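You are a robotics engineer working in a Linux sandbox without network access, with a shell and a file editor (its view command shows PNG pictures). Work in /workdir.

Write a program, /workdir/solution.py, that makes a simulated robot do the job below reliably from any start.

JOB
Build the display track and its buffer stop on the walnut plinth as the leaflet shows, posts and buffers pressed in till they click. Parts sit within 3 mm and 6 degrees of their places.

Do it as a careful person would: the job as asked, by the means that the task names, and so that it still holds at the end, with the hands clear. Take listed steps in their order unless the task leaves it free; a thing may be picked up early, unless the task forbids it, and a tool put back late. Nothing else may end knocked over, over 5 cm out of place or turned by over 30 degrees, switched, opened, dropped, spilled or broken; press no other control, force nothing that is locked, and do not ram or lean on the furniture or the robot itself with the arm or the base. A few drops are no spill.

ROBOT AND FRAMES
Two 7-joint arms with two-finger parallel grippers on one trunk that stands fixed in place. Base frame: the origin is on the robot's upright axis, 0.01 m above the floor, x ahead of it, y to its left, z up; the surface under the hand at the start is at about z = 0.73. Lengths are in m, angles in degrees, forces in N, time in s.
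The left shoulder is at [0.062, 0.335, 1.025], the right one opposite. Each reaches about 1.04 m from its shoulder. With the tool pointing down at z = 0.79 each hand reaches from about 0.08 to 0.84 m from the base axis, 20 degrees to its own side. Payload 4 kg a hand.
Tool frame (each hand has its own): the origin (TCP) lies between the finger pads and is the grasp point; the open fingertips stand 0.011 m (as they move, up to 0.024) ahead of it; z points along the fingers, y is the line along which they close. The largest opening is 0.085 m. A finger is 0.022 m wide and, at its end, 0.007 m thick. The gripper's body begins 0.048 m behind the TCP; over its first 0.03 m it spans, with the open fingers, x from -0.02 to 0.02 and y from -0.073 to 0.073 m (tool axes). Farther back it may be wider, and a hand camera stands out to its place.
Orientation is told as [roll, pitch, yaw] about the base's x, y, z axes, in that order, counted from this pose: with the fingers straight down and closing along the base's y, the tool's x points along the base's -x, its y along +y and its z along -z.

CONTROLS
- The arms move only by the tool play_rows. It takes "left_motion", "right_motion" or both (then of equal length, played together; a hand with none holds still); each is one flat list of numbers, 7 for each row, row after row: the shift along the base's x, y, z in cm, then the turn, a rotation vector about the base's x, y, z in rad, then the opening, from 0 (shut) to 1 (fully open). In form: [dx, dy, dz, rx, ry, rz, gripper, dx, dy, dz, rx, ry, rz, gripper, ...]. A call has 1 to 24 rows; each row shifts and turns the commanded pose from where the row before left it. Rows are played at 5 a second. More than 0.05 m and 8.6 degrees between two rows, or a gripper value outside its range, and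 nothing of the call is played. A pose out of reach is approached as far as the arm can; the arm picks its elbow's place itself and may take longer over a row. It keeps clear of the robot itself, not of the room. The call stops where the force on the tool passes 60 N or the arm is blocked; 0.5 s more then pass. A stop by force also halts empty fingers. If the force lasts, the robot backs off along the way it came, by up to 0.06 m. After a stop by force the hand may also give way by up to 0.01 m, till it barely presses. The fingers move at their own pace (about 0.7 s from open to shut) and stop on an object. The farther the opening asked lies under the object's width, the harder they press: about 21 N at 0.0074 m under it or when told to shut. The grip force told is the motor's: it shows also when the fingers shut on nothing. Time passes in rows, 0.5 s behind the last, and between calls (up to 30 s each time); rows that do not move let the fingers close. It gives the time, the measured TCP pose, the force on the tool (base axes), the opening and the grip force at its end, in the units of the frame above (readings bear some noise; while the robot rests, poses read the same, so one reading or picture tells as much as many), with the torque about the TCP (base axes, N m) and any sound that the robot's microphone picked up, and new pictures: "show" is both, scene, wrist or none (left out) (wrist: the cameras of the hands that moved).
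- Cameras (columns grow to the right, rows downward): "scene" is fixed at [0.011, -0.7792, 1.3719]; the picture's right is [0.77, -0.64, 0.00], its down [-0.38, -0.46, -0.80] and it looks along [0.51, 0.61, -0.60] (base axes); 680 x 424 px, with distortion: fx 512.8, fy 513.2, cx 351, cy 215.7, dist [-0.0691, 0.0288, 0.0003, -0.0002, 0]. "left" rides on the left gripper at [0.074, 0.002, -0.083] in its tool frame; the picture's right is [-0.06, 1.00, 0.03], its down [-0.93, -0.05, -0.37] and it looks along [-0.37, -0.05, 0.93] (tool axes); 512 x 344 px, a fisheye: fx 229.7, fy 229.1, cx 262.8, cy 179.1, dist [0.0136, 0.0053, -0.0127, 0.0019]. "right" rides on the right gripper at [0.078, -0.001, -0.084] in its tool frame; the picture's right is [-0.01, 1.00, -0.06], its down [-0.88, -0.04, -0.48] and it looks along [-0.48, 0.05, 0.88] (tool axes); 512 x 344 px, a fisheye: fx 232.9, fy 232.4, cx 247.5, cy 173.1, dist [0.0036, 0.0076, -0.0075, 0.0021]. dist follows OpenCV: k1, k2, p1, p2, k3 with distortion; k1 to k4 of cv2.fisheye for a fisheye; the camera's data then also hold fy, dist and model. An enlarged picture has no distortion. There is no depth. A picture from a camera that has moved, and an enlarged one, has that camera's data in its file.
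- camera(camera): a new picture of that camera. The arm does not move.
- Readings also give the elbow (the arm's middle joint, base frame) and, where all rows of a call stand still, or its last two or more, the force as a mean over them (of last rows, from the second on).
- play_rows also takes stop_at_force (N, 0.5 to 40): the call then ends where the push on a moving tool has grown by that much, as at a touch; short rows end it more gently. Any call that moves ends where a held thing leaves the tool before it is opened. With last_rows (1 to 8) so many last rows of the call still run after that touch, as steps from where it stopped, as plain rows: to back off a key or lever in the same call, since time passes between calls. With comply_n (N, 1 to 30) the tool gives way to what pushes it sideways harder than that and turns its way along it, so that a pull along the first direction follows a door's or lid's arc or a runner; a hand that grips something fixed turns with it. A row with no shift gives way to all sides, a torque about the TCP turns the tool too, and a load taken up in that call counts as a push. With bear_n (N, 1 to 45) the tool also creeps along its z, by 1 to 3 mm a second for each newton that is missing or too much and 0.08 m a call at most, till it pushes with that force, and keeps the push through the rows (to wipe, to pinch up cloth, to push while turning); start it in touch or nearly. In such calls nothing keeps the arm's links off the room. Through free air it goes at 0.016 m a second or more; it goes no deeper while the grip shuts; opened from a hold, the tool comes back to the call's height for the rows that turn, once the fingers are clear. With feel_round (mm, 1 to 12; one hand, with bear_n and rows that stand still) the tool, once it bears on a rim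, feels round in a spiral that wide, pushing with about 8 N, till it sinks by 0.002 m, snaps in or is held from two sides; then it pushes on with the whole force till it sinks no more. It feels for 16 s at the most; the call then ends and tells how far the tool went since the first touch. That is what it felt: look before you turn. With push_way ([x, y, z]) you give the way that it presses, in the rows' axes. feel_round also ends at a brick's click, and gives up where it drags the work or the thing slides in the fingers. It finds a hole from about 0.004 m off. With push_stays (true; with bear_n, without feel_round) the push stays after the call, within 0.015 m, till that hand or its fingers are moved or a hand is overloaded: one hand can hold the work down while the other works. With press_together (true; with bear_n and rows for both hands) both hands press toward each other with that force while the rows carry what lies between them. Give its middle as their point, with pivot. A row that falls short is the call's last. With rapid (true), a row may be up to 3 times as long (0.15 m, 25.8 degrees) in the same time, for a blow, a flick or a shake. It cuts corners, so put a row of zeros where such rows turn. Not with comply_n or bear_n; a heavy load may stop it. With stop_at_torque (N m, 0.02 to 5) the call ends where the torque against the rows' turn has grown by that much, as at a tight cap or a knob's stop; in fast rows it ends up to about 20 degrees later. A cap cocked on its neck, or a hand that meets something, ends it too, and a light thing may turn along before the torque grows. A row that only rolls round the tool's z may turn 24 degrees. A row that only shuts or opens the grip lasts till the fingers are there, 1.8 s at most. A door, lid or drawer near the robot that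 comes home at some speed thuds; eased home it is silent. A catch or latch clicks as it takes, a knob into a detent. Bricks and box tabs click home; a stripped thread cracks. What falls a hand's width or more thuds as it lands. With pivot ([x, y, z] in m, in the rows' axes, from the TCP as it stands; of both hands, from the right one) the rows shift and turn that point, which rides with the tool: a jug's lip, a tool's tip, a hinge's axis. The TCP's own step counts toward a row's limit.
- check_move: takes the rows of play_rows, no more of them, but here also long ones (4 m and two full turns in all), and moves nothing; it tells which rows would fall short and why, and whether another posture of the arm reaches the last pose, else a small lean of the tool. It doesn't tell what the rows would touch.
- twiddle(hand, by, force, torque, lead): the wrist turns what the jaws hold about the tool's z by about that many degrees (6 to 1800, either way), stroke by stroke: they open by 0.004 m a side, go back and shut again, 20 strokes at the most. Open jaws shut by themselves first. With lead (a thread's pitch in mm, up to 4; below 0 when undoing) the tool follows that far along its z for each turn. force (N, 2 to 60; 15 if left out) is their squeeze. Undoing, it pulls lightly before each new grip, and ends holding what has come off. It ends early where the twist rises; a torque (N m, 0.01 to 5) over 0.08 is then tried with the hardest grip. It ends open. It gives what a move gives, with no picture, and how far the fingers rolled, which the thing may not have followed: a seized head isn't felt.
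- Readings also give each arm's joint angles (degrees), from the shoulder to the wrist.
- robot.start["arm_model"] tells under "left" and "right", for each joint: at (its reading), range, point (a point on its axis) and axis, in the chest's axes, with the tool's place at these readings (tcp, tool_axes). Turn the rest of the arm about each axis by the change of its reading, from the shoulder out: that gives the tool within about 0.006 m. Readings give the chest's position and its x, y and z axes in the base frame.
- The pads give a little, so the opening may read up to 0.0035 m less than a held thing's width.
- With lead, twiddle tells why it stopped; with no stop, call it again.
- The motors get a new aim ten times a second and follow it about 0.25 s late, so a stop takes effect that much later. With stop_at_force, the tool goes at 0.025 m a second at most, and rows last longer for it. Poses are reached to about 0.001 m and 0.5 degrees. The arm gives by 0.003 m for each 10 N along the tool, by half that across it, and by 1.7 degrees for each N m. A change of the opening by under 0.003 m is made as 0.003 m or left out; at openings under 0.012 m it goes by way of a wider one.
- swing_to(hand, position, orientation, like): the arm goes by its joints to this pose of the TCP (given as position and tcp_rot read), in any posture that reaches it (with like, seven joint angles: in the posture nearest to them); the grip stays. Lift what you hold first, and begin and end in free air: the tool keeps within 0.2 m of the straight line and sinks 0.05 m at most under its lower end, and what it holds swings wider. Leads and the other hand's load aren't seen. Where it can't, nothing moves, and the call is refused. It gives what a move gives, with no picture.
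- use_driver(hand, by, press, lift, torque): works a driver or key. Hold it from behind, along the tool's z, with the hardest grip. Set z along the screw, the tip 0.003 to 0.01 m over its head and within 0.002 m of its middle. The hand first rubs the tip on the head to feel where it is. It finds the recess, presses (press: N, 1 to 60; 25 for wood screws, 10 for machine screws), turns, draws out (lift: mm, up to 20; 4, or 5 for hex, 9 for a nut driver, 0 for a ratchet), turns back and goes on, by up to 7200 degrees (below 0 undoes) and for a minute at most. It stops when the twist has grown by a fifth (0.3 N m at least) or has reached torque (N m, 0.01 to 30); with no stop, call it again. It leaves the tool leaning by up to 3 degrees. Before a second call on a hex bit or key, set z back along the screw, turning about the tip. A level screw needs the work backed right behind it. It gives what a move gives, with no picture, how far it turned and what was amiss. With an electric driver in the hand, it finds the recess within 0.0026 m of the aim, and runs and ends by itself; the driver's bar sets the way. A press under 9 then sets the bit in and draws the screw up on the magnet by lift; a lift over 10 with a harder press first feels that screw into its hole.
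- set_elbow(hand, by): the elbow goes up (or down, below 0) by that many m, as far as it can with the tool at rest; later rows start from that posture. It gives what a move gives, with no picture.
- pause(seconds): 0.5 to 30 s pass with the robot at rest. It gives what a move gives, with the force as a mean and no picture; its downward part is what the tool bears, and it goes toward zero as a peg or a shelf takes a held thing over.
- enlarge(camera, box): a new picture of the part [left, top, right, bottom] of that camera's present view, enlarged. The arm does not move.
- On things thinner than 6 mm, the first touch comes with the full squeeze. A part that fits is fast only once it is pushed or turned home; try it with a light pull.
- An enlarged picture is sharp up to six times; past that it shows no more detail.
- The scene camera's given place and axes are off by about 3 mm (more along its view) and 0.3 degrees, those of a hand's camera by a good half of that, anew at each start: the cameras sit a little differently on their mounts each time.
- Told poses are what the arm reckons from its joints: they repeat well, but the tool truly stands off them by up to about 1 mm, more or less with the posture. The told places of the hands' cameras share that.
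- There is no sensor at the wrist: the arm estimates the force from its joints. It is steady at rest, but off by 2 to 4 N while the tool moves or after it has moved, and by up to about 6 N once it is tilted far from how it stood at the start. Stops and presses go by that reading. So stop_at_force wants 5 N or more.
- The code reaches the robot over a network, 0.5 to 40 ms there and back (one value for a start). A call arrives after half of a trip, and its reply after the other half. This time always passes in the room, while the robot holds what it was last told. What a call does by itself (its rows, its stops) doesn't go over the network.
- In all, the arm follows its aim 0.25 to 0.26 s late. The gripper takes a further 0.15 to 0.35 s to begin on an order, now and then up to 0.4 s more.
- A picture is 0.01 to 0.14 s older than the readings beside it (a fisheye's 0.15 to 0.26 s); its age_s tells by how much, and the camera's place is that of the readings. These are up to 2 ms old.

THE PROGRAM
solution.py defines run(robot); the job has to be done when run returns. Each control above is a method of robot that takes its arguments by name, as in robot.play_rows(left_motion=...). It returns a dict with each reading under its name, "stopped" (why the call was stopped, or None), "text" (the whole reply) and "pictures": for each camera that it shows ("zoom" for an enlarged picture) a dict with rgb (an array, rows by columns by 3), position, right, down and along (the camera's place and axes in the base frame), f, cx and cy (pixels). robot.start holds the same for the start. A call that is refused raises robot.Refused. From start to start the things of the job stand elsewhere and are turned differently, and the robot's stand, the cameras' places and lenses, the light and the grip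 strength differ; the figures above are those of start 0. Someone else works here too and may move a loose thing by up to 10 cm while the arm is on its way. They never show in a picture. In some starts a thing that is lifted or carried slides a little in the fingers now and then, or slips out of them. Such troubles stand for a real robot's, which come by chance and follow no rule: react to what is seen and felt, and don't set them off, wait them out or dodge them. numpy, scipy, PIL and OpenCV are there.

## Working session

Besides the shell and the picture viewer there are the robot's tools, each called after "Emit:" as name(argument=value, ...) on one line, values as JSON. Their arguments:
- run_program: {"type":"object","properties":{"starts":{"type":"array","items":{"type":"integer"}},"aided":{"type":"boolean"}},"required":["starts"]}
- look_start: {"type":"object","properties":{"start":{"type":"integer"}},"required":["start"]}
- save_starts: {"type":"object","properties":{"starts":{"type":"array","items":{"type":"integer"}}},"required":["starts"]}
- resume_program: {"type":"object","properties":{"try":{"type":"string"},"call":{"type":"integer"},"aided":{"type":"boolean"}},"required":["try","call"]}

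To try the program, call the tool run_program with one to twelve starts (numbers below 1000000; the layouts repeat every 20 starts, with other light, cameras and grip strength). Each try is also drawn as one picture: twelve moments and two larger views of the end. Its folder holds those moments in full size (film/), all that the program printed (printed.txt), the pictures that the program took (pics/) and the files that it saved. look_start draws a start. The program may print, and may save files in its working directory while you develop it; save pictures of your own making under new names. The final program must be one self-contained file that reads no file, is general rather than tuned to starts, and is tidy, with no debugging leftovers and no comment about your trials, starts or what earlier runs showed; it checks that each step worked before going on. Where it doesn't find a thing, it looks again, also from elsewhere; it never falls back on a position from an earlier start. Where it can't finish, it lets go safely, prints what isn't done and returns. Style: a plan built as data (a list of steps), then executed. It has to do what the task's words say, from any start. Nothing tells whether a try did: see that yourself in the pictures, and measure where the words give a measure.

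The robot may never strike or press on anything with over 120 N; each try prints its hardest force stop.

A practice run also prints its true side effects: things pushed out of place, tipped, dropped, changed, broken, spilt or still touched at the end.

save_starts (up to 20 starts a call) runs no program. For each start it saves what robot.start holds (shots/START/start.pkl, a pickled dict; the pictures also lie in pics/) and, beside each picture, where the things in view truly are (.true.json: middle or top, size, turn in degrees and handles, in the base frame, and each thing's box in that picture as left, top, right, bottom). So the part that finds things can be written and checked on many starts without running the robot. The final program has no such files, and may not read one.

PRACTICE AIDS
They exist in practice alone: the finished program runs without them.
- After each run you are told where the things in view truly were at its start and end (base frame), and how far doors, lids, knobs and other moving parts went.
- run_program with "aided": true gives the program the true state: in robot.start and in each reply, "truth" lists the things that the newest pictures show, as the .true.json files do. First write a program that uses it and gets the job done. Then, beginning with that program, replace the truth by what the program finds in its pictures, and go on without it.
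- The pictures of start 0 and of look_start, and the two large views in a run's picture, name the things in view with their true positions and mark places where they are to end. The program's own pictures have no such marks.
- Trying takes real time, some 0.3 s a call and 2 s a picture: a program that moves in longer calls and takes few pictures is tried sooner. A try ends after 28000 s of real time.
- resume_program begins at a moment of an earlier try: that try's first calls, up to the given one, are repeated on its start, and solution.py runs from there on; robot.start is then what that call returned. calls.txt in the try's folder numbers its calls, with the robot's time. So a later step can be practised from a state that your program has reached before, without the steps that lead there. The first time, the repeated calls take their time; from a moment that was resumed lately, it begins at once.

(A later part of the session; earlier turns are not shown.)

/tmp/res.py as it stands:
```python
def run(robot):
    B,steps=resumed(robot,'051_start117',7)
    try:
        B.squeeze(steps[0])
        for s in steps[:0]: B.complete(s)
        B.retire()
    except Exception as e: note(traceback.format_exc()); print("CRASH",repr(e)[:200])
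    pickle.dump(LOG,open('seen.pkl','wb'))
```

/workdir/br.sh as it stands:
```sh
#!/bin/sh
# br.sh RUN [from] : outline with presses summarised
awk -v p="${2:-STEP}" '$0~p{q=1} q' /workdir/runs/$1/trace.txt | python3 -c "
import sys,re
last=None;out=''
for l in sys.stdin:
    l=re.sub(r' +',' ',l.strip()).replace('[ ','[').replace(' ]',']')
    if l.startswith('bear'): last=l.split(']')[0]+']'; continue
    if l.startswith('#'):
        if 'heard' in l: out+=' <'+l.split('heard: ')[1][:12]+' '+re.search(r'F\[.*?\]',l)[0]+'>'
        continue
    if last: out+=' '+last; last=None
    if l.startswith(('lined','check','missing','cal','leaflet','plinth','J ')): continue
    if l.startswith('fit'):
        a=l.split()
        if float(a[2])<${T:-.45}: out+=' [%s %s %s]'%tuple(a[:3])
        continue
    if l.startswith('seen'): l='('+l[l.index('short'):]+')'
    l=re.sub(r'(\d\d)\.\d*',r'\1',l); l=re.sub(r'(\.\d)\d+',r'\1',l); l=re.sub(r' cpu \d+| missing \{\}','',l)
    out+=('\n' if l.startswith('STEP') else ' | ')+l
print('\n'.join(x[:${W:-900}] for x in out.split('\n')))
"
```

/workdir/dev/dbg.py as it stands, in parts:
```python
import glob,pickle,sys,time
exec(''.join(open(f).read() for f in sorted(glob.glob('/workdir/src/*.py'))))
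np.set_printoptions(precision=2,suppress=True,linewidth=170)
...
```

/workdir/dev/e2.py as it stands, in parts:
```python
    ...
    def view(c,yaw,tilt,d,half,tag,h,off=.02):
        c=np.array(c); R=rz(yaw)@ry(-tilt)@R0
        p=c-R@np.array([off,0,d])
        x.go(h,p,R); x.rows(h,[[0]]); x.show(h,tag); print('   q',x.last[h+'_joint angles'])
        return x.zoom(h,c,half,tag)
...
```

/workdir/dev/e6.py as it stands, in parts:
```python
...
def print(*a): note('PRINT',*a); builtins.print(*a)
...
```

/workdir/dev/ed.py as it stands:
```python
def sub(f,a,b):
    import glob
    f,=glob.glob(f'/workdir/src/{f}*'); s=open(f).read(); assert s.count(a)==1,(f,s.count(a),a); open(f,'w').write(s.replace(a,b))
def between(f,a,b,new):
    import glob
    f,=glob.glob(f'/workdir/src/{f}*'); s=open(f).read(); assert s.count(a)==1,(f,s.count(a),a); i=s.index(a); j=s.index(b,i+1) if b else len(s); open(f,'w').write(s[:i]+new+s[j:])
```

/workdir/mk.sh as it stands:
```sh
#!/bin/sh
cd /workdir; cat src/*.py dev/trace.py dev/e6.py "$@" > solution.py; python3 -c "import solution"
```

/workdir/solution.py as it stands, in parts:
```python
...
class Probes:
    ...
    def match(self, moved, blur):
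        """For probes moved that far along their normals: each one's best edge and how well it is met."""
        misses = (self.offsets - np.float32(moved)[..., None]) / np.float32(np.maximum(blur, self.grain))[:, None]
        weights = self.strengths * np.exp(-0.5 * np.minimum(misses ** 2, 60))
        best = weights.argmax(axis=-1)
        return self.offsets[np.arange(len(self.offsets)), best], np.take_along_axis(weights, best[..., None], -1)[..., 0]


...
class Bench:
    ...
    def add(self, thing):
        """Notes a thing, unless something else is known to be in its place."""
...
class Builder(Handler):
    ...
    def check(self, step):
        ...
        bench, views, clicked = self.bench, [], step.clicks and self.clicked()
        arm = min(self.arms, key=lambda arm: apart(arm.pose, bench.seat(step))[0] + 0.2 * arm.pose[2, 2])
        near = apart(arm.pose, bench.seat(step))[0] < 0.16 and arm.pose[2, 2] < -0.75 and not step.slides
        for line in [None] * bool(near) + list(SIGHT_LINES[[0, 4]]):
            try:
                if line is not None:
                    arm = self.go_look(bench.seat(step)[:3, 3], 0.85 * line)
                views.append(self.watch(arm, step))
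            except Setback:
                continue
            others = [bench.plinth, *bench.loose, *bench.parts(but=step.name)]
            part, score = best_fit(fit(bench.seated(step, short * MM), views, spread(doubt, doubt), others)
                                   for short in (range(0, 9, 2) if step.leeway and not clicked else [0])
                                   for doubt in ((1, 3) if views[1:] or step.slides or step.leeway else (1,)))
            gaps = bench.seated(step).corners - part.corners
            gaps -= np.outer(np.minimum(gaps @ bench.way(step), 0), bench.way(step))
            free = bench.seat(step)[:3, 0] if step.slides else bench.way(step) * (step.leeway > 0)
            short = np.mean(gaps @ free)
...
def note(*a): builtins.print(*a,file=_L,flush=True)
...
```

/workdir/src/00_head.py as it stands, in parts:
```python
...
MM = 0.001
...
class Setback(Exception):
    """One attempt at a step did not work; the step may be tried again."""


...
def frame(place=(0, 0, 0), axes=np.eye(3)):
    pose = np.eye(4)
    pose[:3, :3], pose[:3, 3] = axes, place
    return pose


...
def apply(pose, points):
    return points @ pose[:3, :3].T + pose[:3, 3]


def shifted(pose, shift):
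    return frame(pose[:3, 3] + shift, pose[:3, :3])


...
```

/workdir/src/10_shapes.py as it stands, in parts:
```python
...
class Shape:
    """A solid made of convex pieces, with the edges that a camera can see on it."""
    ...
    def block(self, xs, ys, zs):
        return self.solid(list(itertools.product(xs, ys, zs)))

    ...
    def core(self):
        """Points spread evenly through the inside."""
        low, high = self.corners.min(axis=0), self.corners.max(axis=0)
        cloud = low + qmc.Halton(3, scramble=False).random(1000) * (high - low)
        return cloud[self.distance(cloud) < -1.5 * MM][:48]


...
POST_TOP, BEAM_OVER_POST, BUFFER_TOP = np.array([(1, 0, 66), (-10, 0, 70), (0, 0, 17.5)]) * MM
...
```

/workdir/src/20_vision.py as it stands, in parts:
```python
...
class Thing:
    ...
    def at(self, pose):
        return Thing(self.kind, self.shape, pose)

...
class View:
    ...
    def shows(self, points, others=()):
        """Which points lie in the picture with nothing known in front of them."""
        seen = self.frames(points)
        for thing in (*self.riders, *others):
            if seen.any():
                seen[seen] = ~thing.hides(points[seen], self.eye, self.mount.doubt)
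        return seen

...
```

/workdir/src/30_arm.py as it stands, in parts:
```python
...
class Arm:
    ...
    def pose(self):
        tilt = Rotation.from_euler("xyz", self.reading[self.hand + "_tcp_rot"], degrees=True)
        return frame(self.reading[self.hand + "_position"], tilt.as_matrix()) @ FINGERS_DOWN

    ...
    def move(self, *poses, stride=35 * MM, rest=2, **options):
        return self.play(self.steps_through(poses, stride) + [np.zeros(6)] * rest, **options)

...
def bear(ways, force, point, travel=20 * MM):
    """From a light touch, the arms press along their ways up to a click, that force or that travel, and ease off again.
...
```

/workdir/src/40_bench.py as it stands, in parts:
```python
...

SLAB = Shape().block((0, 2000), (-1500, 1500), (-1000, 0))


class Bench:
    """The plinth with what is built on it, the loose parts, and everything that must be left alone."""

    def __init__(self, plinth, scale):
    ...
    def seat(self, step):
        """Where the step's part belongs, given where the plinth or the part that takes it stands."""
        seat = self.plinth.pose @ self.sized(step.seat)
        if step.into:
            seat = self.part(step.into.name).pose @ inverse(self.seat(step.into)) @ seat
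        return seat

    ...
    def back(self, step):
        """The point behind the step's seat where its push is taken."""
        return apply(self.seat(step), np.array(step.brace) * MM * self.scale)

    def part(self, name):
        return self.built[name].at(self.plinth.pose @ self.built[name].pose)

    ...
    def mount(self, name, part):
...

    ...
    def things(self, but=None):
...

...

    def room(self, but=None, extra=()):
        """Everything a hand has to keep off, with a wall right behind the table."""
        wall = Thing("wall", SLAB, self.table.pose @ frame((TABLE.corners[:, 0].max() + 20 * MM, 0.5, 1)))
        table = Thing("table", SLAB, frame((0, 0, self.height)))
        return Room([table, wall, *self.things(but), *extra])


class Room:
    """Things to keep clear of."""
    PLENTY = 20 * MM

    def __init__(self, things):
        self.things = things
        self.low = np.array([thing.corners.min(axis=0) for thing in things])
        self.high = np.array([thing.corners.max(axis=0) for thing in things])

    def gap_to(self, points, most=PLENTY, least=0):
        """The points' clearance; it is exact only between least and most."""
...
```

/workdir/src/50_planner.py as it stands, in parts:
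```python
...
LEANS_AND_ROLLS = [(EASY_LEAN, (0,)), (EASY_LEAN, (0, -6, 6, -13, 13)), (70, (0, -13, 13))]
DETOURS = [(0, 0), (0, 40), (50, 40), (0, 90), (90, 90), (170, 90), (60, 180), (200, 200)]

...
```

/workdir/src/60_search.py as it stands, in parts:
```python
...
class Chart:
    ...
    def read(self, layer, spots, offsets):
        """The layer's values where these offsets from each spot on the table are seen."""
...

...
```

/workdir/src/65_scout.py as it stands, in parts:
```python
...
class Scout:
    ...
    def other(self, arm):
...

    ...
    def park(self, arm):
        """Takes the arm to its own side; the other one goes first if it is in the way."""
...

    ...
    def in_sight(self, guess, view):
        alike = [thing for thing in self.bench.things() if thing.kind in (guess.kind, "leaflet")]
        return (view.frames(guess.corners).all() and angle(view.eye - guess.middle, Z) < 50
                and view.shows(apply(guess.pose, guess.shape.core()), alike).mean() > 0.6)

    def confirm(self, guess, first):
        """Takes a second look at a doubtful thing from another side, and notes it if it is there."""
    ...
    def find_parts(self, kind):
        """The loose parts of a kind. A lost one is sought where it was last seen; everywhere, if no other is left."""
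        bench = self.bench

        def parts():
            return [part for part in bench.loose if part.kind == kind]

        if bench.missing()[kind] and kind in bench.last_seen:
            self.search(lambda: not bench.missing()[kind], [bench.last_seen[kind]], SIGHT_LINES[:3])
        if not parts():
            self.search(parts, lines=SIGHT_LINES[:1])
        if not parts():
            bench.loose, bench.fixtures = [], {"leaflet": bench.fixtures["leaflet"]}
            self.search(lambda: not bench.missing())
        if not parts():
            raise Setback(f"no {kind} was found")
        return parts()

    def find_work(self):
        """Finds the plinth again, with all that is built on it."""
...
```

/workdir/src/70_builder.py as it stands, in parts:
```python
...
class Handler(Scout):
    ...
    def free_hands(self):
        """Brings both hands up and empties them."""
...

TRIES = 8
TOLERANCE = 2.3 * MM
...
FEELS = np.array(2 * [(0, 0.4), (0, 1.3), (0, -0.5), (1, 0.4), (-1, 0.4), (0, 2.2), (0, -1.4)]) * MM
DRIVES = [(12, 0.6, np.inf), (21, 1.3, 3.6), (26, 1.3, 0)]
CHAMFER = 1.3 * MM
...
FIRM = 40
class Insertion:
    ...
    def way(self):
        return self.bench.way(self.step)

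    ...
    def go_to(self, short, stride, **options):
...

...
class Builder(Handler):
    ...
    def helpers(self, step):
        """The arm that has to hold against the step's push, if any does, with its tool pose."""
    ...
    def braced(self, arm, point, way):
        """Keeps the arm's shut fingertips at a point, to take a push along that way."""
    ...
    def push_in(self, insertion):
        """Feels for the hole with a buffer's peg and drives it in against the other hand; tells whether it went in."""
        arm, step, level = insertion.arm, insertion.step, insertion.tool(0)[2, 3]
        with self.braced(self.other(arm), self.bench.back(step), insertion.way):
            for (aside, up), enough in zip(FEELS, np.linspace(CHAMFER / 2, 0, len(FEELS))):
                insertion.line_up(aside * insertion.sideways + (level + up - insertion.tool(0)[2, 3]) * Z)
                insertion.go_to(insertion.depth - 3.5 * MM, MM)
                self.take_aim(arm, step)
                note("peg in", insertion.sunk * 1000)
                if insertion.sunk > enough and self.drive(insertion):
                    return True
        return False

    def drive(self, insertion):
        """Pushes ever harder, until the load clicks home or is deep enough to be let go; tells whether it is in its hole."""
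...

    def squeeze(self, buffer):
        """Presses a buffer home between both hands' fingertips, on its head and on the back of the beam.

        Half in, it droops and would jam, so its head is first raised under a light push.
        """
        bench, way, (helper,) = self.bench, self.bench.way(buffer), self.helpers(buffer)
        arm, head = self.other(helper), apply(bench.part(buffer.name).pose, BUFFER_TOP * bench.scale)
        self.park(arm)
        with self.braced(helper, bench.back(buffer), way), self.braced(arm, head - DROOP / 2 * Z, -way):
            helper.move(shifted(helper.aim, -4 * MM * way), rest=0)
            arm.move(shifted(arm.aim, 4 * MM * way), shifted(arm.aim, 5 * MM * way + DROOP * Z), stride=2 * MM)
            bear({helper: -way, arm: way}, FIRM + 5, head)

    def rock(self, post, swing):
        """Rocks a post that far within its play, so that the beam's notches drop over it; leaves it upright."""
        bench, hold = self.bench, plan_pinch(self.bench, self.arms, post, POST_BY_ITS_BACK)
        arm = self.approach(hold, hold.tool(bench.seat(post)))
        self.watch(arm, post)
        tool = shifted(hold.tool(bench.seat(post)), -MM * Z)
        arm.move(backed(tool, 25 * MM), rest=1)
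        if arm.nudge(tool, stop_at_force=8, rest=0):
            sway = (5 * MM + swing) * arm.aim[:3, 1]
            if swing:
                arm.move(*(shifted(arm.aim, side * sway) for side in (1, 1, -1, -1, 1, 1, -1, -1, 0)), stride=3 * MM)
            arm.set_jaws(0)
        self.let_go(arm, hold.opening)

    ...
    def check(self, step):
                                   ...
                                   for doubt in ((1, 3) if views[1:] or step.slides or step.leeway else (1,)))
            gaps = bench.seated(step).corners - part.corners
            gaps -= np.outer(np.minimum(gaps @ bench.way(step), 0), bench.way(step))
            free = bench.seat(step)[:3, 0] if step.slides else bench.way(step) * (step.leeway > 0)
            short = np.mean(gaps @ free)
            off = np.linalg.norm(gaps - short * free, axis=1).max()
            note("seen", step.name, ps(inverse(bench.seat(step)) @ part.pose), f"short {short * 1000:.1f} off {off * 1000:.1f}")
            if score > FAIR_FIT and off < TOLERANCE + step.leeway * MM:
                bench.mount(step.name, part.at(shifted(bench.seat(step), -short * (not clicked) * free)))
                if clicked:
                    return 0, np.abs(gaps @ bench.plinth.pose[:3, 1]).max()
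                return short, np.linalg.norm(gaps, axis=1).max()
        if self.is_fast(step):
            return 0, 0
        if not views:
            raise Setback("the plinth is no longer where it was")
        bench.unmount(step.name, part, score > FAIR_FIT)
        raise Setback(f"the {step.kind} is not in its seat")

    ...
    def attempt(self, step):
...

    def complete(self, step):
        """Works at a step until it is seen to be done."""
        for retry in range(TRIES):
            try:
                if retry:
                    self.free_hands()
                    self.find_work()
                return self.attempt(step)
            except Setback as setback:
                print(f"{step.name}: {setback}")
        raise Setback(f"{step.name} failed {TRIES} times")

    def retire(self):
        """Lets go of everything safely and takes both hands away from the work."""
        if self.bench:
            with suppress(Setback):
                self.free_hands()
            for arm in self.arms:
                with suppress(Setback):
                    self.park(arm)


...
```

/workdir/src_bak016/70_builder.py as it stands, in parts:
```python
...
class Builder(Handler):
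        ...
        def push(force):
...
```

```bash
cd /workdir && python3 - <<'E'
exec(open('dev/ed.py').read())
sub('50','DETOURS = [(0, 0), (0, 40), (50, 40),','DETOURS = [(0, 0), (0, 35), (0, 60), (50, 40),')
sub('40','''SLAB = Shape().block((0, 2000), (-1500, 1500), (-1000, 0))
''','''SLAB = Shape().block((0, 2000), (-1500, 1500), (-1000, 0))

# In the table's frame: the wall behind it, and the space over its far end, which belongs to another kit.
WALL = Shape().block((510, 2500), (-1000, 2000), (0, 1000))
OTHER_KIT = Shape().block((0, 490), (1070, 2000), (0, 110)).block((280, 490), (1070, 2000), (0, 450))
''')
between('40','''    def room(self, but=None, extra=()):''','''class Room:''','''    def out_of_bounds(self):
        return [Thing("bounds", shape, self.table.pose) for shape in (WALL, OTHER_KIT)]

    def room(self, but=None, extra=()):
        """Everything a hand has to keep off."""
        return Room([Thing("table", SLAB, frame(self.height * Z)), *self.out_of_bounds(), *self.things(but), *extra])


''')
sub('65','''                and view.shows(apply(guess.pose, guess.shape.core()), alike).mean() > 0.6)
''','''                and view.shows(apply(guess.pose, guess.shape.core()), alike).mean() > 0.6
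                and Room(self.bench.out_of_bounds()).gap_to(guess.corners) > 0)
''')
sub('00','''    """One attempt at a step did not work; the step may be tried again."""
''','''    """One attempt at a step did not work; the step may be tried again. It uses up that many of the step's tries."""

    def __init__(self, complaint, tries=1):
        super().__init__(complaint)
        self.tries = tries
''')
sub('65','''raise Setback(f"no {kind} was found")''','''raise Setback(f"no {kind} was found", tries=3)''')
between('70','''    def complete(self, step):''','''    def retire(self):''','''    def complete(self, step):
        """Works at a step until it is seen to be done."""
        used = 0
        while used < TRIES:
            try:
                if used:
                    self.free_hands()
                    self.find_work()
                return self.attempt(step)
            except Setback as setback:
                print(f"{step.name}: {setback}")
                used += setback.tries
        raise Setback(f"{step.name} could not be fitted")

''')
sub('70','TRIES = 8','TRIES = 9')
sub('70','DRIVES = [(12, 0.6, np.inf)','DRIVES = [(12, 1.1, np.inf)')
sub('70','''                if insertion.sunk > enough and self.drive(insertion):
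                    return True
''','''                if insertion.sunk > enough and self.drive(insertion):
                    return True
                insertion.go_to(insertion.depth + 8 * MM, 4 * MM)
''')
between('70','''    def squeeze(self, buffer):''','''    def rock(self''','''    def squeeze(self, buffer):
        """Presses a buffer home between both hands' fingertips, on its head and on the back of the beam.

        Half in, it droops and would jam, so its head is first raised under a light push.
        """
        bench, way, (helper,) = self.bench, self.bench.way(buffer), self.helpers(buffer)
        arm, head = self.other(helper), apply(bench.part(buffer.name).pose, BUFFER_TOP * bench.scale)
        droop = np.clip(bench.seat(buffer)[2, 3] - head[2], MM, 2.5 * MM)
        self.park(arm)
        with self.braced(helper, bench.back(buffer), way), self.braced(arm, head, -way):
            level = arm.pose[2, 3] + droop
            helper.move(shifted(helper.aim, -4 * MM * way), rest=0)
            arm.move(shifted(arm.aim, 4 * MM * way), stride=2 * MM, rest=0)
            for _ in range(2):
                arm.move(shifted(arm.aim, 0.5 * MM * way + (level - arm.pose[2, 3]) * Z), rest=1)
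            bear({helper: -way, arm: way}, FIRM + 5, head)

''')
sub('70','''                bench.mount(step.name, part.at(shifted(bench.seat(step), -short * (not clicked) * free)))
                if clicked:
                    return 0, np.abs(gaps @ bench.plinth.pose[:3, 1]).max()
                return short''','''                if clicked:
                    return 0, np.abs(gaps @ bench.plinth.pose[:3, 1]).max()
                bench.mount(step.name, part if step.brace else part.at(shifted(bench.seat(step), -short * free)))
                return short''')
E
grep -n "DROOP" src/*.py dev/*.py | head; sed -i '/^DROOP = /d' src/70_builder.py; cat dev/ed.py; sed -n '/def check/,/def true_up/p' src/70_builder.py | tail -32; grep -n "complete\|attempt" dev/e6.py | cut -c1-200
```

```text
src/70_builder.py:190:DROOP = 2 * MM
def sub(f,a,b):
    import glob
    f,=glob.glob(f'/workdir/src/{f}*'); s=open(f).read(); assert s.count(a)==1,(f,s.count(a),a); open(f,'w').write(s.replace(a,b))
def between(f,a,b,new):
    import glob
    f,=glob.glob(f'/workdir/src/{f}*'); s=open(f).read(); assert s.count(a)==1,(f,s.count(a),a); i=s.index(a); j=s.index(b,i+1) if b else len(s); open(f,'w').write(s[:i]+new+s[j:])
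            gaps = bench.seated(step).corners - part.corners
            gaps -= np.outer(np.minimum(gaps @ bench.way(step), 0), bench.way(step))
            free = bench.seat(step)[:3, 0] if step.slides else bench.way(step) * (step.leeway > 0)
            short = np.mean(gaps @ free)
            off = np.linalg.norm(gaps - short * free, axis=1).max()
            note("seen", step.name, ps(inverse(bench.seat(step)) @ part.pose), f"short {short * 1000:.1f} off {off * 1000:.1f}")
            if score > FAIR_FIT and off < TOLERANCE + step.leeway * MM:
                if clicked:
                    return 0, np.abs(gaps @ bench.plinth.pose[:3, 1]).max()
                bench.mount(step.name, part if step.brace else part.at(shifted(bench.seat(step), -short * free)))
                return short, np.linalg.norm(gaps, axis=1).max()
        if self.is_fast(step):
            return 0, 0
        if not views:
            raise Setback("the plinth is no longer where it was")
        bench.unmount(step.name, part, score > FAIR_FIT)
        raise Setback(f"the {step.kind} is not in its seat")

    def click_home(self, step):
        """Presses the step's part until it clicks."""
        for _ in range(2):
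            if not self.clicked():
                self.check(step)
                (self.squeeze if step.brace else self.press)(step)
        short = 0 if self.clicked() else self.check(step)[0]
        if short > (step.depth - 1) * MM * self.bench.scale:
            self.bench.unmount(step.name, self.bench.part(step.name))
        if short > 0.8 * MM:
            raise Setback(f"the {step.kind} has not clicked home")
        self.bench.mount(step.name, self.bench.seated(step))

    def true_up(self, step):
33:_attempt=Builder.attempt
34:def attempt(B,step):
36:    return _attempt(B,step)
37:Builder.attempt=attempt
```

```bash
cd /workdir && python3 - <<'E'
exec(open('dev/ed.py').read())
sub('70','''        droop = np.clip(bench.seat(buffer)[2, 3] - head[2], MM, 2.5 * MM)
''','''        droop = np.clip(bench.seat(buffer)[2, 3] - head[2], MM, 2.5 * MM)
        head[2] = bench.seat(buffer)[2, 3] - droop
''')
E
cat res.sh; ./res.sh 058_start137 11 2
```

```text
#!/bin/sh
# res.sh RUNDIR STATE NSTEPS [extra python before]
cat > /tmp/res.py <<X
def run(robot):
    B,steps=resumed(robot,'$1',$2)
    try:
        ${4:-pass}
        for s in steps[:$3]: B.complete(s)
        B.retire()
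    except Exception as e: note(traceback.format_exc()); print("CRASH",repr(e)[:200])
    pickle.dump(LOG,open('seen.pkl','wb'))
X
/workdir/mk.sh /tmp/res.py
```

Emit:
resume_program(try="058_start137", call=387)

```text
start 137: the program ran to its end; ended at 1009 s after 409 calls; force stops 0; side effects: none; picture: runs/059_start137/film.png
truly, at the start (base frame, m): walnut track plinth middle [0.563, 0.113, 0.752], turned -76.0 degrees; oak sleeper middle [0.631, 0.367, 0.75], turned 85.0 degrees; oak sleeper middle [0.402, 0.36, 0.75], turned 99.0 degrees; oak sleeper middle [0.495, -0.132, 0.75], turned -155.0 degrees; oak sleeper middle [0.513, 0.415, 0.75], turned -178.0 degrees; oak sleeper middle [0.51, 0.314, 0.75], turned -82.0 degrees; oak sleeper middle [0.63, 0.538, 0.75], turned -9.0 degrees; black rail middle [0.432, 0.051, 0.756], turned -76.0 degrees; black rail middle [0.466, 0.059, 0.756], turned -76.0 degrees; red stop beam middle [0.41, 0.462, 0.749], turned 86.0 degrees; brass stop lantern middle [0.82, -0.098, 0.76], turned -66.0 degrees; buffer stop post middle [0.671, -0.154, 0.784], turned 84.0 degrees; buffer stop post middle [0.723, -0.16, 0.784], turned 84.0 degrees; black buffer middle [0.47, -0.184, 0.75], turned -88.0 degrees; black buffer middle [0.834, -0.149, 0.75], turned 12.0 degrees; grooved rail holder middle [0.449, 0.055, 0.748], turned -76.0 degrees
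truly, at the end (base frame, m): walnut track plinth middle [0.564, 0.102, 0.752], turned -75.0 degrees; oak sleeper middle [0.583, 0.029, 0.764], turned -75.0 degrees; oak sleeper middle [0.53, 0.228, 0.764], turned -75.0 degrees; oak sleeper middle [0.573, 0.069, 0.764], turned -75.0 degrees; oak sleeper middle [0.552, 0.149, 0.764], turned 105.0 degrees; oak sleeper middle [0.541, 0.188, 0.764], turned 105.0 degrees; oak sleeper middle [0.562, 0.109, 0.764], turned 105.0 degrees; black rail middle [0.525, 0.118, 0.774], turned -75.0 degrees; black rail middle [0.59, 0.136, 0.774], turned -75.0 degrees; red stop beam middle [0.594, -0.01, 0.816], turned -165.0 degrees; brass stop lantern middle [0.82, -0.098, 0.76], turned -66.0 degrees; buffer stop post middle [0.644, -0.006, 0.788], turned -75.0 degrees; buffer stop post middle [0.55, -0.032, 0.788], turned -75.0 degrees; black buffer middle [0.619, 0.008, 0.816], turned -165.0 degrees; black buffer middle [0.565, -0.007, 0.816], turned -165.0 degrees; black pin cap middle [0.351, 0.617, 0.75], turned -134.0 degrees
```

```bash
cd /workdir && ./sm.sh 059 | cut -c1-220; grep "^lined 10\|^peg" runs/059_start137/trace.txt | sed 's/  */ /g' | awk '{if($1=="lined"){printf "%s %s %s %s -> ",$3,$4,$5,$6}else{printf "%.1f %s\n",$3,$4}}' | head -30; ./res.sh 058_start140 13 1
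```

```text
== 059_start137 2 snaps 0 thuds 0 blocked
  buffer 1@0/387: P 0.5 0.6 2.3 3.2 3.7 (3.8 2.1) SQ *30N (0.6 0.3)
  buffer 2@2/561: S f P 0.5 0.5 0.0 0.1 -0.0 0.6 2.2 2.6 caught the buffer sits askew in the fingers (3.9 2.2) SQ *35N (1.3 2.1) (0.1 0.3)
[-2.86 10.1 -0.03 5.22 -> 0.6 
[-2.52 9.98 0.81 -2.35 -> 0.7 
2.3 slid
3.2 slid
3.7 slid
[-2.63 9.25 0.61 -2.93 -> 0.6 
[-2.62 10.11 0.15 -7.28 -> 0.5 
[-2.04 9.63 -1.49 -9.26 -> 0.1 
[ -1.95 10.25 -0.55 -> 0.2 
[ -4.21 10.1 -1.85 -> -0.0 
[ -2.49 10.15 0.67 -> 0.6 
2.3 slid
2.7 slid
```

Emit:
resume_program(try="058_start140", call=511)

```text
start 140: the program ran to its end; ended at 844 s after 139 calls; force stops 0; side effects: none; picture: runs/060_start140/film.png
truly, at the start (base frame, m): walnut track plinth middle [0.501, -0.116, 0.741], turned -98.0 degrees; oak sleeper middle [0.406, 0.111, 0.738], turned -100.0 degrees; oak sleeper middle [0.481, 0.221, 0.738], turned -37.0 degrees; oak sleeper middle [0.532, 0.307, 0.738], turned 94.0 degrees; oak sleeper middle [0.369, 0.214, 0.738], turned 47.0 degrees; oak sleeper middle [0.399, 0.285, 0.738], turned 75.0 degrees; oak sleeper middle [0.722, 0.139, 0.738], turned 98.0 degrees; black rail middle [0.365, -0.056, 0.746], turned -98.0 degrees; black rail middle [0.404, -0.067, 0.746], turned -98.0 degrees; red stop beam middle [0.385, -0.459, 0.737], turned -43.0 degrees; brass stop lantern middle [0.708, -0.365, 0.75], turned -35.0 degrees; buffer stop post middle [0.49, -0.368, 0.777], turned 78.0 degrees; buffer stop post middle [0.547, -0.38, 0.777], turned 78.0 degrees; black buffer middle [0.442, -0.333, 0.738], turned -46.0 degrees; black buffer middle [0.334, -0.274, 0.739], turned -152.0 degrees; buffer parts holder middle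 [0.512, -0.403, 0.738], turned -102.0 degrees
truly, at the end (base frame, m): walnut track plinth middle [0.503, -0.112, 0.741], turned -98.0 degrees; oak sleeper middle [0.511, -0.058, 0.754], turned 82.0 degrees; oak sleeper middle [0.525, 0.034, 0.754], turned 82.0 degrees; oak sleeper middle [0.491, -0.196, 0.754], turned 82.0 degrees; oak sleeper middle [0.504, -0.104, 0.754], turned 82.0 degrees; oak sleeper middle [0.518, -0.012, 0.754], turned 82.0 degrees; oak sleeper middle [0.497, -0.15, 0.754], turned -98.0 degrees; black rail middle [0.545, -0.088, 0.766], turned -98.0 degrees; black rail middle [0.47, -0.077, 0.766], turned -99.0 degrees; red stop beam middle [0.484, -0.241, 0.813], turned 172.0 degrees; brass stop lantern middle [0.708, -0.365, 0.75], turned -35.0 degrees; buffer stop post middle [0.428, -0.243, 0.781], turned -98.0 degrees; buffer stop post middle [0.537, -0.259, 0.781], turned -98.0 degrees; black buffer middle [0.454, -0.224, 0.813], turned 171.0 degrees; black buffer middle [0.517, -0.233, 0.813], turned -6.0 degrees; walnut piston crosshead middle [0.373, 0.586, 0.751], turned -60.0 degrees
```

```bash
cd /workdir && ./sm.sh 060 | cut -c1-220; python3 - <<'E'
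exec(open('dev/ed.py').read())
sub('70','np.linspace(CHAMFER / 2, 0, len(FEELS))','np.linspace(CHAMFER / 3, 0, len(FEELS))')
E
grep -n "note(\|judge(\|\.dbg\|ps(" src/*.py | cut -c1-140; cat mk.sh
```

```text
== 060_start140 1 snaps 0 thuds 0 blocked
  buffer 2@0/511: P 1.1 2.7 3.7 (4.8 1.2) SQ *41N (0.4 0.8)
src/20_vision.py:238:        things[0].dbg = share, weakest
src/20_vision.py:252:            note("cal", round(score, 2))
src/30_arm.py:221:        note("bear", gone(arm) * 1000, np.degrees(step_between(before[arm].pose, arm.pose)[3:]))
src/50_planner.py:63:def grasps(scale, *pinches):
src/50_planner.py:140:    seat, choice = bench.seat(step), grasps(bench.scale, pinch)
src/50_planner.py:172:    choice = grasps(bench.scale, Pinch(Y, KINDS[part.kind].length, [(0, 0, 0)], (-3, -6), (0, -4, 4, -8, 8)))
src/50_planner.py:256:        self.every = grasps(bench.scale, *KINDS[parts[0].kind].pinches)
src/60_search.py:164:    note("plinth", score)
src/60_search.py:198:    note("leaflet", score, leaflet.shape.size, ps(inverse(table.pose) @ leaflet.pose))
src/65_scout.py:37:        note("NO ROUTE", arm.hand, ps(arm.pose), ps(goal))
src/65_scout.py:123:                    judge(self, guess, slotted, view, close_up, thing, score)
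src/65_scout.py:160:        judge(self, guess, 2, first, views[1], thing, score)
src/70_builder.py:152:            plan_note(transfer, parts, seat)
src/70_builder.py:222:            note("lined", short * 1000, step_between(self.tool(0) @ self.arm.load.pose, self.arm.pose @ self.arm.load.
src/70_builder.py:226:        note("missing", self.short * 1000)
src/70_builder.py:325:                note("peg in", insertion.sunk * 1000)
src/70_builder.py:339:            note("peg in", insertion.sunk * 1000, "slid", np.linalg.norm(arm.load.place - grip) * 1000)
src/70_builder.py:359:                note("caught", setback)
src/70_builder.py:444:            note("seen", step.name, ps(inverse(bench.seat(step)) @ part.pose), f"short {short * 1000:.1f} off {off * 1
#!/bin/sh
cd /workdir; cat src/*.py dev/trace.py dev/e6.py "$@" > solution.py; python3 -c "import solution"
```

```bash
cd /workdir && cp -r src src_bak060 && cat > dev/clean.py <<'E'
import glob,re,ast,sys
s=''.join(open(f).read() for f in sorted(glob.glob('/workdir/src/*.py')))
s=s.replace('''            except Setback as setback:
                note("caught", setback)
''','''            except Setback:
''')
s=''.join(l for l in s.splitlines(True) if not re.match(r'\s*(note\(|plan_note\(|judge\(|things\[0\]\.dbg)',l))
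s=s.rstrip('\n')+'\n'
ast.parse(s)
open(sys.argv[1] if sys.argv[1:] else '/workdir/solution.py','w').write(s)
E
python3 dev/clean.py /tmp/clean.py && wc /tmp/clean.py && (python3 -m pyflakes /tmp/clean.py 2>&1 | head -5); python3 - <<'E'
import ast,builtins,re,collections
s=open('/tmp/clean.py').read(); t=ast.parse(s)
defs=set(dir(builtins)); uses=collections.Counter()
for n in ast.walk(t):
    if isinstance(n,(ast.FunctionDef,ast.ClassDef)): defs.add(n.name)
    elif isinstance(n,ast.Name):
        if isinstance(n.ctx,ast.Store): defs.add(n.id)
        else: uses[n.id]+=1
    elif isinstance(n,ast.arg): defs.add(n.arg)
    elif isinstance(n,ast.alias): defs.add(n.asname or n.name)
    elif isinstance(n,ast.ExceptHandler) and n.name: defs.add(n.name)
attrs=collections.Counter(n.attr for n in ast.walk(t) if isinstance(n,ast.Attribute) and isinstance(n.ctx,ast.Load))
print('undefined',[u for u in uses if u not in defs])
print('unused',[d for d in defs-set(dir(builtins)) if not uses[d] and not attrs[d]])
print('unused attrs',{n.attr for n in ast.walk(t) if isinstance(n,ast.Attribute) and isinstance(n.ctx,ast.Store) and not attrs[n.attr]})
print('long',collections.Counter((len(l)-1)//5*5 for l in s.split('\n') if len(l)>120))
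E
```

```text
  2497  14366 119989 /tmp/clean.py
python3.13: No module named pyflakes
undefined []
unused ['__lt__', '_', 'run']
unused attrs set()
long Counter({120: 14, 125: 7, 130: 3})
```

```bash
cd /workdir && ./mk.sh
```

```text
(no output)
```

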